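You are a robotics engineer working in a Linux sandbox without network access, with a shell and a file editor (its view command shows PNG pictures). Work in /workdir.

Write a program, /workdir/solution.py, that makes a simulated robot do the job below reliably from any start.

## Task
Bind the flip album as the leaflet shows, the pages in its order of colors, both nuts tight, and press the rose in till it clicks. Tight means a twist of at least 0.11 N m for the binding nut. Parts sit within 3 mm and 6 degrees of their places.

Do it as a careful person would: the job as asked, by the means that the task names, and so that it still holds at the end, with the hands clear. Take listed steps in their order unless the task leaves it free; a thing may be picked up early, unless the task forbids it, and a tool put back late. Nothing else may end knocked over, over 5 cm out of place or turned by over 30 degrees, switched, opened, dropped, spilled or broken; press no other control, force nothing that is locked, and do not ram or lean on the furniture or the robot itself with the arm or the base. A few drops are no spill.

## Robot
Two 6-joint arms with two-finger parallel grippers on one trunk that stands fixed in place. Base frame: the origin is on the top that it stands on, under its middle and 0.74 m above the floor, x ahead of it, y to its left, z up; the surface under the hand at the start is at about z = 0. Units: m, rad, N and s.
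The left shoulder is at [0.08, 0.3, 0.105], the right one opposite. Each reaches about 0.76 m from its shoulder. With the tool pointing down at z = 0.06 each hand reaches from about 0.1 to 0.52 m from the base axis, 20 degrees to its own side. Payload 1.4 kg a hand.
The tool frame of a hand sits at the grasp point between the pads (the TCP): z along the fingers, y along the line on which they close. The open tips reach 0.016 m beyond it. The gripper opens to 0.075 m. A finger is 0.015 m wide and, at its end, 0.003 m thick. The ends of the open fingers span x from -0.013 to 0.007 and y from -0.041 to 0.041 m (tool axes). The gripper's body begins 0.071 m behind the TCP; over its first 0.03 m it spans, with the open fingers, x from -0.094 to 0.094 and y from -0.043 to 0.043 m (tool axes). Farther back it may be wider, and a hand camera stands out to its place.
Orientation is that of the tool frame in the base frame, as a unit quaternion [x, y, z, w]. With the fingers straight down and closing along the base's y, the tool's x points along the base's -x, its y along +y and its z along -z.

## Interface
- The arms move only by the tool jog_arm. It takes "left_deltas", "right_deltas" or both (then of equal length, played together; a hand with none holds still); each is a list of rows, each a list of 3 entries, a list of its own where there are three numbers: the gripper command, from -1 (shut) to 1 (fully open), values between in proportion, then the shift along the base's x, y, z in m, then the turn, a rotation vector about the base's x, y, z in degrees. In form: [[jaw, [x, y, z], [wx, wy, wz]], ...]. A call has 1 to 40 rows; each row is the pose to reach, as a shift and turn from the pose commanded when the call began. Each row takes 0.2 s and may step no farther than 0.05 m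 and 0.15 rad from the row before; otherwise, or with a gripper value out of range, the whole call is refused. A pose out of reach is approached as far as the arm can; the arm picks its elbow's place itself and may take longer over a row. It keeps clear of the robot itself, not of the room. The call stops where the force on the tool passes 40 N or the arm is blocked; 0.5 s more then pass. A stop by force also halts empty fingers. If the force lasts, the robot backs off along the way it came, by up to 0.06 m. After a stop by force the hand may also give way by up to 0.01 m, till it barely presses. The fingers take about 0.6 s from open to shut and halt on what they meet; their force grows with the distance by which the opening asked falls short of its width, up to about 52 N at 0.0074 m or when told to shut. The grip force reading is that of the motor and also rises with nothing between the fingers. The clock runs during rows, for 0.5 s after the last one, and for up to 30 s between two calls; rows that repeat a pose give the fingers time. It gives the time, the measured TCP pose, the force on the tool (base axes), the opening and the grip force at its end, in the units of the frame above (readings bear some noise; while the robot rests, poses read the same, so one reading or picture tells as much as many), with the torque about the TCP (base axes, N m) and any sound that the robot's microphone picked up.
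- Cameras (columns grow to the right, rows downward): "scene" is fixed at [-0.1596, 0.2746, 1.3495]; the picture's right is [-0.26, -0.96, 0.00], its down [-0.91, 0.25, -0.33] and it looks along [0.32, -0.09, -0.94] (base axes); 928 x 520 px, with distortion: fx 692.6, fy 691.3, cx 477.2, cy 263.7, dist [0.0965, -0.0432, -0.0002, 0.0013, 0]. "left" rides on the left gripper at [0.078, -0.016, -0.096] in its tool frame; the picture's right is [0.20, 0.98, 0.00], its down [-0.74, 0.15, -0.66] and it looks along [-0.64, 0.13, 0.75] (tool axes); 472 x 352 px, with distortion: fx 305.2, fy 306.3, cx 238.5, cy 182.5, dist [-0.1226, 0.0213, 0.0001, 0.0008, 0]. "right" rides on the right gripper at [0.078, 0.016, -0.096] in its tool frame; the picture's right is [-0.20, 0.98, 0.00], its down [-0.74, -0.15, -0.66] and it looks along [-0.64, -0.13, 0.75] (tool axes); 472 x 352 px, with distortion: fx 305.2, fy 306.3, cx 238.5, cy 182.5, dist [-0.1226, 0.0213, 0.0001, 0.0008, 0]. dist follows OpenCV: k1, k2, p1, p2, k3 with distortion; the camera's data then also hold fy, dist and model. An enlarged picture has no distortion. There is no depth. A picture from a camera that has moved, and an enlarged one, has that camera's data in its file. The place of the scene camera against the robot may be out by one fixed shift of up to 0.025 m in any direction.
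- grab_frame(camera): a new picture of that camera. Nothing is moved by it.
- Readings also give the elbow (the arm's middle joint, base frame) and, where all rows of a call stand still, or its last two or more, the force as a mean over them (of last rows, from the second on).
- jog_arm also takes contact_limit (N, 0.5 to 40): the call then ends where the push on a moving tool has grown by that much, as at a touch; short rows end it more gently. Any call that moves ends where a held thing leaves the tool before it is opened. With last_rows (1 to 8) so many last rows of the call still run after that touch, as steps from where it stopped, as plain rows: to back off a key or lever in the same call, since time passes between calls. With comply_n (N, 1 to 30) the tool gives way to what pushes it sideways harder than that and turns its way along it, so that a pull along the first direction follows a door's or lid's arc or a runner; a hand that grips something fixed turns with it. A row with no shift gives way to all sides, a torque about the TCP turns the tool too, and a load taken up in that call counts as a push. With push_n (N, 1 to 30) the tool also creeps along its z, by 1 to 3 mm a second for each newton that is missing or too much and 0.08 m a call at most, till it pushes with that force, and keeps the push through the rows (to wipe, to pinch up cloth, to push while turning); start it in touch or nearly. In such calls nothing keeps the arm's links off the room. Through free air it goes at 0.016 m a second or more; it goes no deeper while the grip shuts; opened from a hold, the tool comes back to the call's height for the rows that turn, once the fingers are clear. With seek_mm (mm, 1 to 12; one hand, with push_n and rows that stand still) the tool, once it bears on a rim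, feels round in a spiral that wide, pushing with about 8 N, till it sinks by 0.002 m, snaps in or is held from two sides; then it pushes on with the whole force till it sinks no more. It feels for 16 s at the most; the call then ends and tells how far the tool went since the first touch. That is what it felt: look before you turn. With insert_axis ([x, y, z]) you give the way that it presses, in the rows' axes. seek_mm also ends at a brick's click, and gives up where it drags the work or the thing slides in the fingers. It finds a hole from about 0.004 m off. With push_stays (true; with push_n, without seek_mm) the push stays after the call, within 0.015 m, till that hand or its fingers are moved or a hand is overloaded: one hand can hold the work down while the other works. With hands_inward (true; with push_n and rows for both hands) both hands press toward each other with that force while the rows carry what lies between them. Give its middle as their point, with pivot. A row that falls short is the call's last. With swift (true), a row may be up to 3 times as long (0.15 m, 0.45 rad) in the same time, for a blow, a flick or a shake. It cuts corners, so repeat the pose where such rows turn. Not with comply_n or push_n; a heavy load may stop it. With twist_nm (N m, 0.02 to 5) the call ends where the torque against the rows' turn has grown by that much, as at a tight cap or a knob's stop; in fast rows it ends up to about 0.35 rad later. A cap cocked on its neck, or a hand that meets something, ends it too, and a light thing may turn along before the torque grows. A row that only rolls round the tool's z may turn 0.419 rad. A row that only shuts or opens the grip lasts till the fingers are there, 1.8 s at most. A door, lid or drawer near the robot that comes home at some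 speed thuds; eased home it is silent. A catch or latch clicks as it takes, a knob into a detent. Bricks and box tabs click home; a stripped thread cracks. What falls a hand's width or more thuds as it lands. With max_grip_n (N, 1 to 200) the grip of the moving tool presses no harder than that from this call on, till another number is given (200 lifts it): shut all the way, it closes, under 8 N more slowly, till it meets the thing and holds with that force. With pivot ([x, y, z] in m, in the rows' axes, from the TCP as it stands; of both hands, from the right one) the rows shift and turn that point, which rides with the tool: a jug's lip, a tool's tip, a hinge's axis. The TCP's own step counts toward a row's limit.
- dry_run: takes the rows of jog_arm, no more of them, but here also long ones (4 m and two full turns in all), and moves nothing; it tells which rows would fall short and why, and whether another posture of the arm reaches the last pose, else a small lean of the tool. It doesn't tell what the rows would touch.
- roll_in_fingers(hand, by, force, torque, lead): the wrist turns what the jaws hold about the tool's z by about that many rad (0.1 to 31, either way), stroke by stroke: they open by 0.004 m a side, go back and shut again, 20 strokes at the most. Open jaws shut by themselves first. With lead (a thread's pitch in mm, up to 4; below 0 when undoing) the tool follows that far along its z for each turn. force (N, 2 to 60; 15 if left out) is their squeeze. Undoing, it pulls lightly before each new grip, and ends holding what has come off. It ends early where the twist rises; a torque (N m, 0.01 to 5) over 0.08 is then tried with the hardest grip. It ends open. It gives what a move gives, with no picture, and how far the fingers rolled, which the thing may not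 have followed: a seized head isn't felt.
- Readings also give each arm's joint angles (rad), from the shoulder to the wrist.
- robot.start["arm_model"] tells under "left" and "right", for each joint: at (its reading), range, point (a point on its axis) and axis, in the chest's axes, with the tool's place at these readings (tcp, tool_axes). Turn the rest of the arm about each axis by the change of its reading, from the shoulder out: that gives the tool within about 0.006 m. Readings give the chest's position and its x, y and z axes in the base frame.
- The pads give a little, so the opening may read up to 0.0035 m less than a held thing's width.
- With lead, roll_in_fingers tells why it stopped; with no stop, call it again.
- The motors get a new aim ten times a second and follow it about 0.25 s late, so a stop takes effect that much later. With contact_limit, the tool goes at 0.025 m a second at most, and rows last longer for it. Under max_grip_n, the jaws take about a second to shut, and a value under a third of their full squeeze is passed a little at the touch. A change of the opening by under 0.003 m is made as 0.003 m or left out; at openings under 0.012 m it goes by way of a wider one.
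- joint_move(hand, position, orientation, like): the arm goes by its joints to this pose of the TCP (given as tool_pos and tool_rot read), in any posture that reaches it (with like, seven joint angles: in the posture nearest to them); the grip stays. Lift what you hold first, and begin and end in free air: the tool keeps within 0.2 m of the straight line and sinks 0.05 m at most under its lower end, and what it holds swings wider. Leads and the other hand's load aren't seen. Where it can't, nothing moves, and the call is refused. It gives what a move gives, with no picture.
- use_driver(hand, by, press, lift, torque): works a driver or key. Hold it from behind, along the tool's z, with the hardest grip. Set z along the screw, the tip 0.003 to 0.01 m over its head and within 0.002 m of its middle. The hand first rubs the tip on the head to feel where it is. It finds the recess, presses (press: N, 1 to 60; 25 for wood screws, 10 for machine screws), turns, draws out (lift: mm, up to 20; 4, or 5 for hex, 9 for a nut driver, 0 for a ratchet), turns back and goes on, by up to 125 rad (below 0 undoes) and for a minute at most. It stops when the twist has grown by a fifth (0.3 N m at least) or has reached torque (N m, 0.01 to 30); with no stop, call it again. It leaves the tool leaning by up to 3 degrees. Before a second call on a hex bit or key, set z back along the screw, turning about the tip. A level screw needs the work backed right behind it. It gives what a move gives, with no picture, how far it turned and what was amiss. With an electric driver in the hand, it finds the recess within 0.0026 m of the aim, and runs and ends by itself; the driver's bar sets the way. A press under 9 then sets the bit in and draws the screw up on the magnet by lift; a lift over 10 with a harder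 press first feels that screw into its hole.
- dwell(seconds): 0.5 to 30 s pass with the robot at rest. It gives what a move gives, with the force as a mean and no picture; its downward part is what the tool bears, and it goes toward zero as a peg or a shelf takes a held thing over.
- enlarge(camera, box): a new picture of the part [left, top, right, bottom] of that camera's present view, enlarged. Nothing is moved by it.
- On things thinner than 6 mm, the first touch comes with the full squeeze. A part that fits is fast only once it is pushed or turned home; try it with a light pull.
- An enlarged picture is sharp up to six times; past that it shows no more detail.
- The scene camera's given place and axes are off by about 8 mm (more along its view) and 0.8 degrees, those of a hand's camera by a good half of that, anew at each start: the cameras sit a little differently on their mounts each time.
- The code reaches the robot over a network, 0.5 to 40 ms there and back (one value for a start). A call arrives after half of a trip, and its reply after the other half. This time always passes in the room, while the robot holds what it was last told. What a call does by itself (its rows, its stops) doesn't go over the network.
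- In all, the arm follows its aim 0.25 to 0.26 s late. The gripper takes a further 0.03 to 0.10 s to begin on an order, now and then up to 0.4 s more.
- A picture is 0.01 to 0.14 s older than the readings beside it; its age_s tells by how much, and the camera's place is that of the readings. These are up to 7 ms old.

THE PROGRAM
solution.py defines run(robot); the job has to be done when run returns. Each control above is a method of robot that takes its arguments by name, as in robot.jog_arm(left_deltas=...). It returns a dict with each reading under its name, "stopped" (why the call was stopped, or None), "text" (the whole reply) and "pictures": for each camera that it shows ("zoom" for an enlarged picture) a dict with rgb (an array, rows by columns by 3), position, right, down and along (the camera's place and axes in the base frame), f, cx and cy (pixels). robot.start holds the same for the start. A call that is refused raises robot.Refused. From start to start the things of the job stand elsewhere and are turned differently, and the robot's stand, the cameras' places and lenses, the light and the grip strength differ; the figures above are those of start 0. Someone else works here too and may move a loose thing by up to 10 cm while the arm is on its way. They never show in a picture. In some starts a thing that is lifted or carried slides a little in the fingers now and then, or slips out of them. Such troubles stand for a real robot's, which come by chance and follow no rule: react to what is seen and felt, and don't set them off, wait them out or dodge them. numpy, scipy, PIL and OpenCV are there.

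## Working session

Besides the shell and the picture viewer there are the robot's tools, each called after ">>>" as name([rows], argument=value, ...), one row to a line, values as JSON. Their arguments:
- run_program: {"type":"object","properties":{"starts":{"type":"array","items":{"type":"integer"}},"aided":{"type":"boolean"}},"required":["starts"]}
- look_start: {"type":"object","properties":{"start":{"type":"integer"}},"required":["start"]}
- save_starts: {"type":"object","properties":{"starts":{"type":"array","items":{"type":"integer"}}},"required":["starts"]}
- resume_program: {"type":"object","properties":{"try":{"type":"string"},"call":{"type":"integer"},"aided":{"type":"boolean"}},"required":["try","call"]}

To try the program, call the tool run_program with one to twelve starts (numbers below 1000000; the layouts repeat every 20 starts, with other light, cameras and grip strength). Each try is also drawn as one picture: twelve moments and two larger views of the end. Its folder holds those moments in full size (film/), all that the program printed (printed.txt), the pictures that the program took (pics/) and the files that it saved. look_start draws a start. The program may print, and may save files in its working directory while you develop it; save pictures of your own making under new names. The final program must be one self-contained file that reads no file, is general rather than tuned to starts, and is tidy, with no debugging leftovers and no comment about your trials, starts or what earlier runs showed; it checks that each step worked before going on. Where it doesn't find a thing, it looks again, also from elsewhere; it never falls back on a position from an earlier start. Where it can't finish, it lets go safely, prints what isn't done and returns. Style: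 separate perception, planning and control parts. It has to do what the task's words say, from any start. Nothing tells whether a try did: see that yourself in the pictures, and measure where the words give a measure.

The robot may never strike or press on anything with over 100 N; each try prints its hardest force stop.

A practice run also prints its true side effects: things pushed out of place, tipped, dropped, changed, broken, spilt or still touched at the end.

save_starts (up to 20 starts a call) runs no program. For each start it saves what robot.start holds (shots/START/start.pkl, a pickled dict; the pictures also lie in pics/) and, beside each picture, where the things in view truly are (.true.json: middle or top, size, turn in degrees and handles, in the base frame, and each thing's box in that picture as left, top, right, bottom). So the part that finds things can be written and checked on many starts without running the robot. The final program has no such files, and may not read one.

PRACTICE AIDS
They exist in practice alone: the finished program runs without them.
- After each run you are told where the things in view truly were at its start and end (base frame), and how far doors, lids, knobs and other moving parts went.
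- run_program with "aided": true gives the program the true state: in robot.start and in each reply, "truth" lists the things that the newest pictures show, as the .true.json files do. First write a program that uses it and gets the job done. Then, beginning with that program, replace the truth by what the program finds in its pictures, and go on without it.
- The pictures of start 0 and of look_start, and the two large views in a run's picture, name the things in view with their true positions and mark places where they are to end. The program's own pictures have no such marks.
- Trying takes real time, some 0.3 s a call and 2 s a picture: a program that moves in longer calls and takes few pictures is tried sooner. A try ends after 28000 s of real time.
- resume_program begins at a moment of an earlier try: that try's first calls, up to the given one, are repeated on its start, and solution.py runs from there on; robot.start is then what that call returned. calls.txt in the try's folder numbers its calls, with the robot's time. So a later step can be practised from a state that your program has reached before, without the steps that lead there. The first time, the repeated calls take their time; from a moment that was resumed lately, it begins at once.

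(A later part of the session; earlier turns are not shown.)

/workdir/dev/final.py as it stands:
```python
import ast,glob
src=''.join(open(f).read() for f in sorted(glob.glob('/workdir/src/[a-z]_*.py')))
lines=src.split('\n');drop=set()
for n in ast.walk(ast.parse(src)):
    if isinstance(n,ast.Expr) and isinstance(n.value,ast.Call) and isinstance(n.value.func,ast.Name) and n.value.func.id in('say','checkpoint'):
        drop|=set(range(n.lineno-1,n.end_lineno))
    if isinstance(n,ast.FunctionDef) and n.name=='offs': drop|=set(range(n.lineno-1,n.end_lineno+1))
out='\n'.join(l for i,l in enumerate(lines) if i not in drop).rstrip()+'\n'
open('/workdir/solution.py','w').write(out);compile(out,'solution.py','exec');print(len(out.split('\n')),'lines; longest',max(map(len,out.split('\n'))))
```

```bash
cd /workdir; for s in 214 324; do echo == $s; grep -n "SETBACK\|rearrange\|spotted\|!!\|final\|sweep\|checkpoint" runs/077_start$s/log.txt | cut -c1-220 | tail -50; done; ls runs | tail -4
```

```text
== 214
1:c0 == checkpoint find the parts
5:c107 == checkpoint surveyed
6:c107 == checkpoint stack the spacer
54:c217 == checkpoint stack the pink page
84:c279 == checkpoint stack the spacer
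102:c317 == checkpoint stack the yellow page
120:c357 == checkpoint stack the spacer
140:c398 == checkpoint stack the green page
152:c424 == checkpoint stack the spacer
170:c461 == checkpoint stack the blue page
182:c486 == checkpoint stack the spacer
206:c534 == checkpoint stack the purple page
227:c595 == checkpoint stack the front cover
239:c621 == checkpoint tighten a nut
243:c644 rearrange nut right [0.22 -0.04 0.0191] 0 0
265:c712 == checkpoint nut on
269:c719 == checkpoint stroke
274:c733 == checkpoint stroke
279:c743 == checkpoint stroke
284:c754 == checkpoint stroke
289:c765 == checkpoint stroke
294:c775 == checkpoint stroke
299:c787 == checkpoint stroke
308:c806 == checkpoint stroke
317:c824 == checkpoint stroke
326:c841 == checkpoint stroke
327:c844 !! jog_arm stopped in row 7 (left hand): the torque grew by the amount asked; the commanded pose is now the measured one {'stopped in row 7 (left hand)': 'the torque grew by the amount asked; the commanded pose 
336:c865 == checkpoint tighten a nut
340:c886 rearrange nut right [0.22 -0.04 0.0213] 69.8 29.8
363:c951 == checkpoint nut on
367:c958 == checkpoint stroke
372:c968 == checkpoint stroke
377:c979 == checkpoint stroke
382:c989 == checkpoint stroke
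387:c1000 == checkpoint stroke
392:c1010 == checkpoint stroke
397:c1020 == checkpoint stroke
406:c1039 == checkpoint stroke
415:c1056 == checkpoint stroke
424:c1072 == checkpoint stroke
425:c1075 !! jog_arm stopped in row 8 (left hand): the torque grew by the amount asked; the commanded pose is now the measured one {'stopped in row 8 (left hand)': 'the torque grew by the amount asked; the commanded pose
434:c1096 == checkpoint press the rose in
445:c1125 !! jog_arm None {'heard': 'snap'}
451:c1135 final album [0.272, 0.062] -148 t0 |  nut (-45 21) z49 rel 214 t0 |  nut (45 20) z49 rel 199 t0 | rose (40 -10) z45 rel 237 t0
== 324
9:c134 == checkpoint surveyed
18:c164 rearrange rose left [0.38 0.48 0.0171] 2.999 2.001
22:c179 == checkpoint stack the spacer
39:c231 == checkpoint stack the pink page
43:c244 !! jog_arm stopped in row 16 (left hand): the held thing left the tool; the commanded pose is now the measured one {'stopped in row 16 (left hand)': 'the held thing left the tool; the commanded pose is now the me
44:c244 SETBACK pink 0.0269 [0.2414 0.1858 0.0867]
50:c256 spotted pink [0.2406 0.1648 0.014] [-0.6 -0.7 -124.4]
54:c269 rearrange pink left [0.1 0.54 0] 0 0
55:c271 !! jog_arm stopped in row 16 (left hand): the held thing left the tool; the commanded pose is now the measured one {'stopped in row 16 (left hand)': 'the held thing left the tool; the commanded pose is now the me
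56:c271 SETBACK pink 0.0359 [0.281 0.4569 0.1122]
57:c285 spotted pink [0.308 0.4108 0.0194] [0.7 0.2 -70.6]
73:c318 == checkpoint stack the spacer
86:c341 == checkpoint stack the yellow page
98:c369 == checkpoint stack the spacer
111:c391 == checkpoint stack the green page
123:c418 == checkpoint stack the spacer
135:c444 == checkpoint stack the blue page
147:c471 == checkpoint stack the spacer
160:c498 == checkpoint stack the purple page
172:c520 == checkpoint stack the front cover
184:c542 == checkpoint tighten a nut
199:c584 == checkpoint nut on
203:c590 == checkpoint stroke
208:c600 == checkpoint stroke
213:c611 == checkpoint stroke
218:c621 == checkpoint stroke
223:c631 == checkpoint stroke
228:c642 == checkpoint stroke
233:c652 == checkpoint stroke
242:c669 == checkpoint stroke
251:c684 == checkpoint stroke
260:c701 == checkpoint stroke
261:c704 !! jog_arm stopped in row 9 (left hand): the torque grew by the amount asked; the commanded pose is now the measured one {'stopped in row 9 (left hand)': 'the torque grew by the amount asked; the commanded pose 
273:c731 == checkpoint tighten a nut
296:c795 == checkpoint nut on
300:c801 == checkpoint stroke
305:c811 == checkpoint stroke
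310:c821 == checkpoint stroke
315:c832 == checkpoint stroke
320:c843 == checkpoint stroke
325:c853 == checkpoint stroke
330:c863 == checkpoint stroke
339:c880 == checkpoint stroke
348:c896 == checkpoint stroke
357:c912 == checkpoint stroke
358:c915 !! jog_arm stopped in row 8 (left hand): the torque grew by the amount asked; the commanded pose is now the measured one {'stopped in row 8 (left hand)': 'the torque grew by the amount asked; the commanded pose 
370:c941 == checkpoint stroke
379:c962 == checkpoint press the rose in
391:c988 !! jog_arm None {'heard': 'snap'}
397:c998 final album [0.284, 0.164] -137 t0 |  nut (-45 20) z49 rel 148 t0 |  nut (45 19) z49 rel 77 t0 | rose (39 -11) z45 rel 128 t0
076_start358
076_start364
077_start214
077_start324
```

```bash
cd /workdir; for s in 214 324; do ls -l --time-style=full-iso runs/077_start$s/{state_0.pkl,log.txt,film.png} | awk '{print $7,$9}'; done; python3 dev/final.py; python3 dev/lint.py; grep -n "say(\|checkpoint\|truth\|open(\|pickle" solution.py; sed -n 1,40p solution.py; cp -r src bak/src_10; cp solution.py bak/final_078.py
```

```text
00:00:00.000000000 runs/077_start214/film.png
20:15:55.587934749 runs/077_start214/log.txt
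18:55:46.964150699 runs/077_start214/state_0.pkl
00:00:00.000000000 runs/077_start324/film.png
20:22:01.227918329 runs/077_start324/log.txt
18:55:46.204150734 runs/077_start324/state_0.pkl
2673 lines; longest 143
unknown attrs ['Refused', 'WeakSet', 'as_matrix', 'as_rotvec', 'dry_run', 'enlarge', 'from_matrix', 'from_quat', 'grab_frame', 'islice', 'jog_arm', 'lru_cache', 'product']
unused ['run']
1216:    def is_open(self, point):
1235:        return (self.is_open(point) and not self.is_taken(thing, view, point)
"""Binds the flip album: stacks spacers, pages and cover on the posts, tightens both nuts, presses the rose in.

Parts of this file: geometry, part models, perception, calibration, planning, control, the job.
Poses are 4 x 4 matrices in metres. The world frame has the table top at z = 0.
"""
import copy
import functools
import itertools
import weakref

import cv2
import numpy as np
from scipy.spatial.transform import Rotation

# ---------------------------------------------------------------------------------------------- geometry

MM = 1e-3
DEG = np.pi / 180
EX, EY, EZ = np.eye(3)


def turn(vector):
    return cv2.Rodrigues(np.asarray(vector, float))[0]


def turn_vector(rotation):
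    axis = np.array([rotation[2, 1] - rotation[1, 2], rotation[0, 2] - rotation[2, 0], rotation[1, 0] - rotation[0, 1]])
    cosine, sine = (np.trace(rotation) - 1) / 2, np.sqrt(axis @ axis) / 2
    if cosine < -0.99:
        return Rotation.from_matrix(rotation).as_rotvec()
    return axis / 2 * (np.arctan2(sine, cosine) / sine if sine > 1e-9 else 1.0)


def pose(rotation=None, position=(0, 0, 0)):
    result = np.eye(4)
    if rotation is not None:
        result[:3, :3] = rotation
    result[:3, 3] = position
    return result
```

```bash
cd /workdir; cat src/j_place.py src/k_stack.py src/l_fit.py
```

```text
# ----------------------------------------------------------------------------------------------- the job

POSTS_PRIOR = pose_information(1.5 * MM, 1.5 * MM, 0.4 * MM, 0.1 * DEG, 0.1 * DEG, 0.4 * DEG)


class Workplace:
    """Keeps the album at its site on the mat, where the left arm works on it."""

    def __init__(self, lookout):
        self.lookout, self.world, self.arm = lookout, lookout.world, lookout.arms[0]
        self.album = self.world.named("back")[0]
        self.site = album_site(self.world, self.arm.chain)
        self.handler = Handler(lookout, self.site[:3, 3])

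    def is_in_the_way(self, thing):
        boards = Obstacles([box for other in self.world.things if isinstance(other, Flat) for box in other.boxes()])
        return (boards.clearance(apply(thing.place, thing.model.points)) < 1.5 * MM
                or Obstacles(Album(self.site).boxes()).clearance(thing.position[None]) < 28 * MM)

    def clear_the_way(self):
        """Takes small parts off the boards and off the album's site."""
        for thing in self.world.things:
            for _ in range(3):
                if isinstance(thing, Round) and self.is_in_the_way(thing):
                    self.handler.rearrange(thing)

    def view_album(self):
        """A picture from just above the album, along its spine."""
        arm, album = self.arm, self.album
        hand = levelled(album.place) @ pose(hand_rotation(0), (-28 * MM, 0, album.height + 32 * MM))
        joints = arm.chain.solve(hand)
        self.lookout.make_room_for(arm)
        if arm.hand[2, 3] < hand[2, 3] - 2 * MM:
            arm.slide(raised(arm.hand, hand[2, 3] - arm.hand[2, 3]), lever=0.03)
        arm.jaw = FULL_OPENING
        if joints is not None and arm.travel(joints, hand_points(FULL_OPENING), self.world.obstacles(album), height=0.07):
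            return arm.look()
        return self.lookout.look_at(arm, album.position) or arm.look()

    def find_album(self):
        for _ in range(3):
            view = self.view_album()
            if self.lookout.sight(self.arm, self.album, view):
                return
            if not self.lookout.spot(self.arm, self.album, view):
                self.lookout.locate(self.album)

    def is_at_site(self):
        offset = pose_vector(inverse(self.site) @ self.album.place)
        return (length(offset[:2]) < 30 * MM and abs(offset[2]) < 3.5 * MM
                and length(offset[3:5]) < 4 * DEG and abs(offset[5]) < 20 * DEG)

    def set_up(self):
        """Brings the album to its site unless it lies there."""
        def suits(grip):
            return self.handler.reaches(self.arm, self.site @ grip.hand, grip.opening, self.album)

        def is_done():
            self.find_album()
            return self.is_at_site()

        if not self.is_at_site():
            self.handler.bring(self.album, suits, lambda grip: self.handler.put(self.arm, self.album, self.site, grip), is_done)

    def is_on_album(self, thing):
        """Whether a thing lies on or against the album, or where that is to go."""
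        outline = apply(thing.place, thing.model.points) * (1, 1, 0) + EZ * (MAT_TOP + 2 * MM)
        albums = [Album(levelled(self.album.place, MAT_TOP))] + [Album(self.site)] * (not self.is_at_site())
        return Obstacles([box for album in albums for box in album.boxes()]).clearance(outline) < 4 * MM

    def get_ready_for(self, thing):
        """Sets a board apart that has fallen on or against the album, and brings the album to its site."""
        if self.is_on_album(thing):
            for _ in range(6):
                self.handler.rearrange(thing)
                if not self.is_on_album(thing):
                    self.find_album()
                    break
        self.set_up()

    def see_posts(self, thing):
        """Measures a held thing, and corrects the album's place from what shows beside it; gives the picture, or None."""
        view = self.handler.check_held(self.arm, thing)
        fit = self.album.fit(view, inverse(view.camera) @ self.album.place, (5, 3, 2), self.hidden_by(thing, view),
                             information=POSTS_PRIOR)
        say("posts", fit.share, fit.count, self.album.share_of_posts(fit), pose_vector(inverse(self.album.place) @ fit.world))
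        if not ((fit.count > 15 and fit.share > 0.45) or (fit.count > 6 and self.album.share_of_posts(fit) > 0.55)):
            return None
        self.album.place = fit.world
        return view

    def check_posts(self, thing):
        """Tries that from three places, as the hand and its load may hide the posts."""
        hand = self.arm.chain.hand(self.arm.goal)
        for back in (0, 20 * MM, -12 * MM):
            if back:
                self.arm.slide(shifted(hand, unit(hand[:3, 0] * (1, 1, 0)) * back))
            view = self.see_posts(thing)
            if view is not None:
                return view
        raise Setback

    def hidden_by(self, thing, view):
        """What the hand and the thing in it hide of a picture."""
        hidden = view.hidden.copy()
        view.hide(apply(inverse(self.arm.mount) @ self.arm.held, thing.model.points), 4, hidden)
        return hidden

    def was_delivered(self, thing):
        """Whether a thing left the hand over the album. If it was taken back instead, the album is looked for anew."""
        if length((thing.position - self.album.position)[:2]) < 70 * MM:
            return True
        if not thing.lost:
            self.find_album()
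        return False

    def view_with(self, expected, from_afar=False):
        """Looks at the album as it should be now, and gives the picture."""
        view = (from_afar and self.lookout.look_at(self.arm, self.album.position, 0.24)) or self.view_album()
        if self.lookout.sight(self.arm, expected, view) or self.lookout.spot(self.arm, expected, view):
            self.album.place = expected.place
        return view

    def touch(self, point):
        """Sets the tips of the shut fingers on a point of the album."""
        arm = self.arm
        hand = self.album.place @ tips_at(hand_rotation(0), *point)
        above = raised(hand, max(self.album.height - point[2], 0) + 8 * MM)
        arm.set_jaw(0)
        arm.slide(raised(above, 15 * MM), step=15 * MM)
        arm.settle(above, 1.0 * MM, stages=1)
        arm.lower(arm.hand[2, 3] - hand[2, 3], overtravel=3 * MM, step=4 * MM)


class Step:
    """A part of the job, done at the workplace."""

    def __init__(self, work):
        self.work, self.world, self.arm, self.album, self.handler = work, work.world, work.arm, work.album, work.handler


ON_POSTS_PRIOR = pose_information(0.7 * MM, 0.7 * MM, 5 * MM, 2 * DEG, 5 * DEG, 0.5 * DEG)


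class Stacking(Step):
    """Threads the boards onto the album's posts."""

    def seat_for(self, thing, grip):
        """How a board held with a grip is to lie in the album's frame, or None where the arm cannot do that."""
        album, seat = self.album, self.album.seat(thing.model, 0)
        for way in [seat, seat @ flat_pose(0, 0, 0, np.pi)] if thing.name == "spacer" else [seat]:
            hand = raised(album.place @ way, album.top) @ grip.hand
            if self.handler.reaches(self.arm, hand, grip.opening, album, thing, lift=POST_TOP + 14 * MM - album.top):
                return way
        return None

    def thread(self, thing, grip):
        """Brings a held board onto the posts and lets it go just above its place."""
        arm, album, board, seat = self.arm, self.album, thing.model, self.seat_for(thing, grip)

        def over(z, y=0.0):
            return album.place @ shifted(seat, (0, y, z))

        def hole_heights():
            return apply(inverse(over(POST_TOP)) @ arm.hand @ arm.held, board.holes())[:, 2]

        def offs():
            return (apply(inverse(over(POST_TOP)) @ arm.hand @ arm.held, board.holes()) - board.holes()).ravel() * 1e3

        self.handler.carry(arm, thing, over(POST_TOP + 12 * MM, -45 * MM) @ grip.hand, SAFE_HEIGHT)
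        for _ in range(7):
            self.work.check_posts(thing)
            arm.settle(over(POST_TOP + 4 * MM) @ inverse(arm.held), 0.7 * MM, stages=1)
            say("   hover", offs())
            arm.lower(hole_heights().max() + 7 * MM, overtravel=0)
            self.handler.check_held(arm, thing, strictly=False)
            say("   in", offs())
            if hole_heights().max() < -3.8 * MM:
                break
            say("MISSED", thing.name)
            arm.slide(raised(arm.hand, 20 * MM), step=5 * MM)
            arm.slide(over(POST_TOP + 12 * MM, -45 * MM) @ inverse(arm.held))
        else:
            raise Setback
        floor = album.position[2] + album.top + (4.5 if board.name == "spacer" else 0.5) * MM
        arm.lower(lowest(arm.hand, hand_points(board.width)) - floor, overtravel=0, step=4 * MM)
        say("   down", offs() + np.tile([0, 0, POST_TOP - album.top], 2) * 1e3)
        arm.set_jaw(board.width + 10 * MM)
        thing.place, arm.held = over(album.top), None

    def height_over_seat(self, thing, view):
        """How far a board on the posts stands above its seat; None unless the picture shows it on them."""
        seat, holes = self.album.place @ self.album.seat(thing.model, self.album.top), thing.model.holes()
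        for guess in (seat, *(seat @ pose(turn(EY * lean * DEG), EZ * 10 * MM) for lean in (-6, 0, 6))):
            fit = thing.fit(view, inverse(view.camera) @ guess, (8, 5, 3, 2), information=ON_POSTS_PRIOR)
            offsets = apply(inverse(seat) @ fit.world, holes) - holes
            say("layer", thing.name, fit.share, fit.count, offsets.ravel() * 1e3, tilt_of(fit.world) / DEG)
            if (fit.share > (0.75 if thing.lost else 0.58) and looks_right(view, thing.model, fit.seen)
                    and np.abs(offsets[:, :2]).max() < 3.5 * MM and offsets[:, 2].mean() > -2.4 * MM):
                return np.abs(offsets[:, 2]).max()
        return None

    def is_stacked(self, thing):
        """Looks at the album; tells whether the board lies flat on it with the posts through its holes.

        A board that has slipped may lie just beside the posts, which only the close look tells.
        """
        if not self.work.was_delivered(thing):
            return False
        doubts = 0
        while doubts < (2 if thing.lost else 4):
            stacked = self.album.with_layer(thing.model)
            height = self.height_over_seat(thing, self.work.view_with(stacked, from_afar=doubts == 2))
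            if height is not None and height < 4 * MM:
                return True
            if height is not None:
                say("PRESS", thing.name)
                self.work.touch((-8 * MM, HOLE_Y, stacked.top))
            doubts += 1 if height else 2
        thing.lost = True
        return False

    def stack(self, name):
        thing = max(self.world.named(name), key=lambda thing: thing.position[1])
        self.handler.bring(thing, lambda grip: self.seat_for(thing, grip) is not None, lambda grip: self.thread(thing, grip),
                           lambda: self.is_stacked(thing), lambda: self.work.get_ready_for(thing))
        self.album.layers = self.album.with_layer(thing.model).layers
        self.world.things.remove(thing)


class Fitting(Step):
    """Brings a round part to its seat on top of the album. foot is where its lowest point is to be."""

    PLAY, LEAN = 7 * MM, 20 * DEG

    def seat_for(self, thing, grip, foot):
        """How a part held with a grip is to stand in the album's frame, or None where the arm cannot do that."""
        if grip.pitch > 38 * DEG:
            return None
        bearing = self.arm.chain.bearing(apply(self.album.place, foot)) - yaw_of(self.album.place)
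        for swing in sorted(range(-105, 106, 15), key=lambda swing: abs(swing + 60)):
            seat = flat_pose(*(foot - EZ * thing.model.foot), bearing + swing * DEG + np.pi - yaw_of(grip.hand))
            if self.handler.reaches(self.arm, raised(self.album.place @ seat @ grip.hand, 2 * MM), thing.model.width + 6 * MM,
                                    thing, lift=25 * MM, room=1 * MM):
                return seat
        return None

    def measure(self, thing):
        self.work.check_posts(thing)

    def hover(self, thing, grip, seat, offset):
        """Measures a held part and the album, then holds the part upright at an offset from a seat."""
        arm, foot = self.arm, EZ * thing.model.foot
        above = raised(self.album.place @ seat @ grip.hand, offset[2] + 18 * MM)
        self.handler.carry(arm, thing, shifted(above, -above[:3, 0] * (1, 1, 0) * 6 * MM), SAFE_HEIGHT)
        self.measure(thing)
        lean = np.cross((arm.hand @ arm.held)[:3, 2], EZ)
        hand = pose(turn(lean * (length(lean) > 4 * DEG)) @ arm.hand[:3, :3])
        goal = apply(self.album.place, apply(seat, foot) + offset)
        arm.settle(shifted(hand, goal - apply(hand @ arm.held, foot)), 0.6 * MM, stages=1)
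        say("   hover", self.foot_offset(thing, seat) * 1e3, "aim", offset * 1e3)

    def foot_offset(self, thing, seat):
        foot = EZ * thing.model.foot
        return apply(inverse(self.album.place) @ self.arm.hand @ self.arm.held, foot) - apply(seat, foot)

    def release(self, thing, seat):
        thing.place = self.album.place @ seat
        self.handler.let_go(self.arm, thing.model.width + 7 * MM)

    def is_seated(self, thing, foot):
        """Looks at the album; tells whether the part stands upright at its seat."""
        if not self.work.was_delivered(thing):
            return False
        seat = pose(None, foot - EZ * thing.model.foot)
        view = self.work.view_with(self.album.with_fitting(thing.model, seat))
        thing.place = goal = self.album.place @ seat
        if not self.work.lookout.sight(self.arm, thing, view):
            self.work.lookout.locate(thing)
        say("seated", thing.name, (thing.position - goal[:3, 3]) * 1e3, tilt_of(thing.place) / DEG)
        return length((thing.position - goal[:3, 3])[:2]) < self.PLAY and tilt_of(thing.place) < self.LEAN

    def bring(self, thing, foot, deliver):
        self.handler.bring(thing, lambda grip: self.seat_for(thing, grip, foot) is not None,
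                           lambda grip: deliver(thing, grip, self.seat_for(thing, grip, foot)),
                           lambda: self.is_seated(thing, foot), self.work.set_up)

    def book(self, thing, foot):
        """From now on the part counts as one with the album."""
        self.album.fittings.append((thing.model, pose(None, foot - EZ * thing.model.foot)))
        self.world.things.remove(thing)
```

```bash
cd /workdir; ls -l --time-style=full-iso runs/077_start214/state_*.pkl | awk '{print substr($7,1,8),$9}' | sort | sed 's/runs.*state_//' | tr '\n' ' '; echo; ls -l --time-style=full-iso runs/077_start324/state_*.pkl | awk '{print substr($7,1,8),$9}' | sort | sed 's/runs.*state_//' | tr '\n' ' '; echo; df -h /workdir | tail -1; du -sh runs; uptime; cat src/m_nuts.py
```

```text
18:55:46 0.pkl 18:59:13 107.pkl 19:02:12 217.pkl 19:03:23 279.pkl 19:04:23 317.pkl 19:05:06 357.pkl 19:06:12 398.pkl 19:06:57 424.pkl 19:08:03 461.pkl 19:08:38 486.pkl 19:10:02 534.pkl 19:11:28 595.pkl 19:12:24 621.pkl 19:15:32 712.pkl 19:15:52 719.pkl 19:17:41 733.pkl 19:19:13 743.pkl 19:20:27 754.pkl 19:21:50 765.pkl 19:23:27 775.pkl 19:24:59 787.pkl 19:29:23 806.pkl 19:35:30 824.pkl 19:40:32 841.pkl 19:44:50 865.pkl 19:47:53 951.pkl 19:48:04 958.pkl 19:49:37 968.pkl 19:50:49 979.pkl 19:52:00 989.pkl 19:53:13 1000.pkl 19:54:24 1010.pkl 19:55:43 1020.pkl 20:00:04 1039.pkl 20:03:58 1056.pkl 20:08:46 1072.pkl 20:12:32 1096.pkl 
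18:55:46 0.pkl 19:00:04 134.pkl 19:00:52 179.pkl 19:01:58 231.pkl 19:03:50 318.pkl 19:04:23 341.pkl 19:04:52 369.pkl 19:05:31 391.pkl 19:06:08 418.pkl 19:06:55 444.pkl 19:07:30 471.pkl 19:08:16 498.pkl 19:08:59 520.pkl 19:09:34 542.pkl 19:10:42 584.pkl 19:10:49 590.pkl 19:12:02 600.pkl 19:13:44 611.pkl 19:15:41 621.pkl 19:17:50 631.pkl 19:19:44 642.pkl 19:21:26 652.pkl 19:26:16 669.pkl 19:30:59 684.pkl 19:35:51 701.pkl 19:43:01 731.pkl 19:45:23 795.pkl 19:45:33 801.pkl 19:46:58 811.pkl 19:48:35 821.pkl 19:50:16 832.pkl 19:52:00 843.pkl 19:53:33 853.pkl 19:55:15 863.pkl 19:59:42 880.pkl 20:04:09 896.pkl 20:08:27 912.pkl 20:14:36 941.pkl 20:18:30 962.pkl 
/dev/vda        252G  6.3G   75G   8% /
4.8G	runs
 20:29:33 up 17:54,  0 users,  load average: 0.00, 0.01, 0.00
class Screwing(Fitting):
    """Puts a nut on a post and screws it down, stroke by stroke.

    Toward the end of the thread the hand presses on the nut, so that the light album cannot turn along.
    """

    THREAD_START = 47.5 * MM
    HALF_WAY = 45 * MM
    SWING = 2.05
    FREE_STROKES = 6
    OPENING = 38 * MM
    TIGHT = 0.11
    PUSH = 20
    ALBUM_PRIOR = pose_information(3 * MM, 3 * MM, 1 * MM, 0.2 * DEG, 0.2 * DEG, 5 * DEG)
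    POST_PRIOR = pose_information(1 * MM, 1 * MM, 0.02 * MM, 0.01 * DEG, 0.01 * DEG, 0.01 * DEG)

    def __init__(self, work, hole):
        super().__init__(work)
        self.hole, self.idle_torques, self.twists, self.short_steps = hole, [], [0.0] * 7, 0

    @property
    def head(self):
        return apply(self.album.place, self.hole + EZ * (self.HALF_WAY - NUT.foot))

    @property
    def stroke_start(self):
        return pose(hand_rotation(self.arm.chain.bearing(self.head) + self.SWING), self.head + EZ * (TIP - 5 * MM))

    @property
    def swing_left(self):
        return wrap(yaw_of(self.arm.hand) - np.pi - self.arm.chain.bearing(self.head)) + self.SWING

    def measure(self, thing):
        """Goes by the post itself where that shows, as the cover has play on it."""
        view, post = self.work.check_posts(thing), self.album.place @ pose(None, self.hole)
        view = self.arm.look_closely(view, apply(post, EZ * POST_TOP), 30 * MM)
        hidden = self.work.hidden_by(thing, view)
        fit = fit_edges(view, lambda at, reach: match_outline(view, [POST_THREAD], at, reach, hidden=hidden),
                        inverse(view.camera) @ post, (6, 4, 3, 2), information=self.POST_PRIOR)
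        say("post", fit.share, fit.count, pose_vector(inverse(post) @ fit.world), noted(view, fit))
        if fit.share > 0.65 and fit.count > 6:
            self.album.place = fit.world @ pose(None, -self.hole)

    def drop_on_post(self, nut, grip, seat):
        arm, search = self.arm, Search(yaw_of(seat @ grip.hand), 0.8 * MM, 0.45 * MM)
        arm.set_jaw(0, 30)
        for _ in range(10):
            self.hover(nut, grip, seat, search.best() + EZ * (POST_TOP + 3 * MM - self.THREAD_START))
            arm.lower(self.foot_offset(nut, seat)[2], overtravel=1 * MM, step=2 * MM)
            offset = self.foot_offset(nut, seat)
            self.handler.check_held(arm, nut, strictly=False)
            say("   in", offset * 1e3, "along", -offset @ turn(EZ * yaw_of(seat @ grip.hand)) * 1e3, "then", self.foot_offset(nut, seat) * 1e3, arm.force)
            if self.foot_offset(nut, seat)[2] < 3 * MM:
                return self.release(nut, seat)
            say("MISSED", nut.name)
            search.miss(offset)
            arm.slide(raised(arm.hand, 20 * MM), step=5 * MM)
        raise Setback

    def take_nut(self, force):
        """Winds the wrist back, looks where the album lies and grips the nut. Gives its axis in the hand's frame, or None."""
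        arm, album = self.arm, self.album
        joints = arm.chain.solve(raised(self.stroke_start, 22 * MM))
        arm.jaw = self.OPENING
        if joints is None or not arm.travel(joints, hand_points(arm.jaw), self.world.obstacles(album), height=0.07, swift=True):
            return None
        view = arm.look()
        fit = album.fit(view, inverse(view.camera) @ album.place, (10, 7, 5, 3, 2), information=self.ALBUM_PRIOR)
        say("album", fit.share, fit.count, pose_vector(inverse(album.place) @ fit.world), nut_truth(arm.robot))
        if fit.share < 0.6 or fit.spread > 1.0 * MM:
            return None
        album.place = levelled(fit.world, MAT_TOP)
        if not arm.settle(raised(self.stroke_start, 13 * MM), 2 * MM, stages=1, run_up=5 * MM):
            return None
        arm.lower(arm.hand[2, 3] - self.stroke_start[2, 3], overtravel=1.5 * MM)
        say("   off", pose_vector(inverse(self.stroke_start) @ arm.hand))
        checkpoint("stroke")
        arm.set_jaw(0, force)
        return apply(inverse(arm.hand), self.head) * (1, 0, 1) if arm.holds(NUT.width) else None

    def is_tight(self):
        """Whether the twist has been well above the mark a few times, or above it so often that something must slip."""
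        highest = np.sort(self.twists)
        return highest[-3:].mean() > 1.6 * self.TIGHT or highest[-7:].mean() > 1.3 * self.TIGHT

    def turn_pressing(self, axis):
        """One stroke in steps, which get short where the twist rises."""
        arm, height = self.arm, self.arm.hand[2, 3]
        while self.swing_left > 0.12 and height - arm.hand[2, 3] < 9 * MM and not self.is_tight():
            if arm.force[2] < 0.7 * self.PUSH:
                arm.press(self.PUSH, 1.0)
            if self.short_steps:
                arm.roll(axis, 0.15, push_n=self.PUSH)
            elif arm.roll(axis, min(self.swing_left, 1.38), push_n=self.PUSH, twist_nm=0.15):
                self.idle_torques.append(arm.torque[2])
            else:
                self.short_steps = 4
                continue
            self.twists.append(arm.torque[2] - np.median(self.idle_torques + [0.06, 0.06]))
            self.short_steps = 3 if self.twists[-1] > 0.08 else max(self.short_steps - 1, 0)
            say("   roll", self.swing_left, "tw", arm.torque[2], self.twists[-1], arm.force, arm.opening, (arm.hand[2, 3] - height) * 1e3,
                (arm.look(), nut_truth(arm.robot))[1] if self.short_steps else "")
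        arm.stop_pressing()
        say("   eased", arm.force, (arm.hand[2, 3] - height) * 1e3)

    def screw_down(self):
        arm, strokes = self.arm, 0
        for _ in range(20):
            free = strokes < self.FREE_STROKES
            axis = self.take_nut(25 if free else 200)
            if axis is not None:
                strokes += 1
                if free:
                    arm.roll(axis, self.swing_left, sink=8 * MM, swift=True)
                else:
                    self.turn_pressing(axis)
            arm.set_jaw(self.OPENING)
            say("   open", arm.force, (arm.hand[2, 3] - self.stroke_start[2, 3]) * 1e3)
            arm.slide(raised(arm.hand, max(self.stroke_start[2, 3] + 22 * MM - arm.hand[2, 3], 0)))
            if self.is_tight():
                return
            if axis is None:
                self.work.find_album()
                self.work.set_up()
        raise Unfinished("the nut does not get tight")

    def fasten(self):
        nut = min(self.world.named("nut"), key=lambda nut: self.arm.chain.radius(nut.position))
        self.bring(nut, self.hole + EZ * self.THREAD_START, self.drop_on_post)
        self.book(nut, self.hole + EZ * self.HALF_WAY)
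        checkpoint("nut on")
        self.screw_down()
        self.work.find_album()


class Decorating(Fitting):
    """Sets the rose into its hole in the front cover and presses it home."""

    PLAY, LEAN = 15 * MM, 40 * DEG
    PEG, YIELD = 4 * MM, 0.06 * MM

    @property
    def has_clicked(self):
        return any(word in sound for sound in self.arm.sounds for word in ("snap", "click"))

    def press(self, hardest):
        for force in (7, 12, hardest):
            if not self.has_clicked:
                self.arm.press(force, 1.4)
                say("   press", force, self.arm.force, self.arm.hand[2, 3] * 1e3, self.arm.sounds)

    def feel_distance(self, rose, seat):
        """Corrects the rose's distance from the camera, now that its peg is known to bear on the cover."""
        arm = self.arm
        self.handler.check_held(arm, rose, strictly=False)
        sight = arm.held[:3, 3] - arm.mount[:3, 3]
        sunk = self.PEG - self.YIELD * arm.force[2] - self.foot_offset(rose, seat)[2]
        arm.held = shifted(arm.held, sight * sunk / (arm.hand[2, :3] @ sight))
        say("   felt", sunk * 1e3, self.foot_offset(rose, seat) * 1e3, arm.held[:3, 3] * 1e3)

    def insert(self, rose, grip, seat):
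        """Lets go of the rose only once it has clicked."""
        arm, search = self.arm, Search(yaw_of(seat @ grip.hand), 1.0 * MM, 0.6 * MM)
        arm.sounds.clear()
        arm.set_jaw(0, 18)
        for attempt in range(10):
            self.hover(rose, grip, seat, search.best() + EZ * (self.PEG + 3 * MM))
            arm.lower(self.foot_offset(rose, seat)[2] - 2 * MM, overtravel=0, step=1.5 * MM)
            say("   in", self.foot_offset(rose, seat) * 1e3, arm.force)
            self.press(16 + attempt)
            if self.has_clicked:
                arm.stop_pressing()
                return self.release(rose, seat)
            self.feel_distance(rose, seat)
            search.miss(self.foot_offset(rose, seat))
            tips_clear = lowest(inverse(self.album.place) @ arm.hand, hand_points(ROSE.width)) - self.album.top > self.PEG - 1 * MM
            arm.stop_pressing()
            arm.slide(raised(arm.hand, 15 * MM), step=5 * MM)
            if not tips_clear:
                break
        raise Setback

    def decorate(self):
        rose, foot = self.world.named("rose")[0], apply(self.album.layers[-1][1], ROSE_HOLE)
        self.bring(rose, foot, self.insert)
        self.book(rose, foot)

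    def is_seated(self, thing, foot):
        return super().is_seated(thing, foot) and self.has_clicked
```

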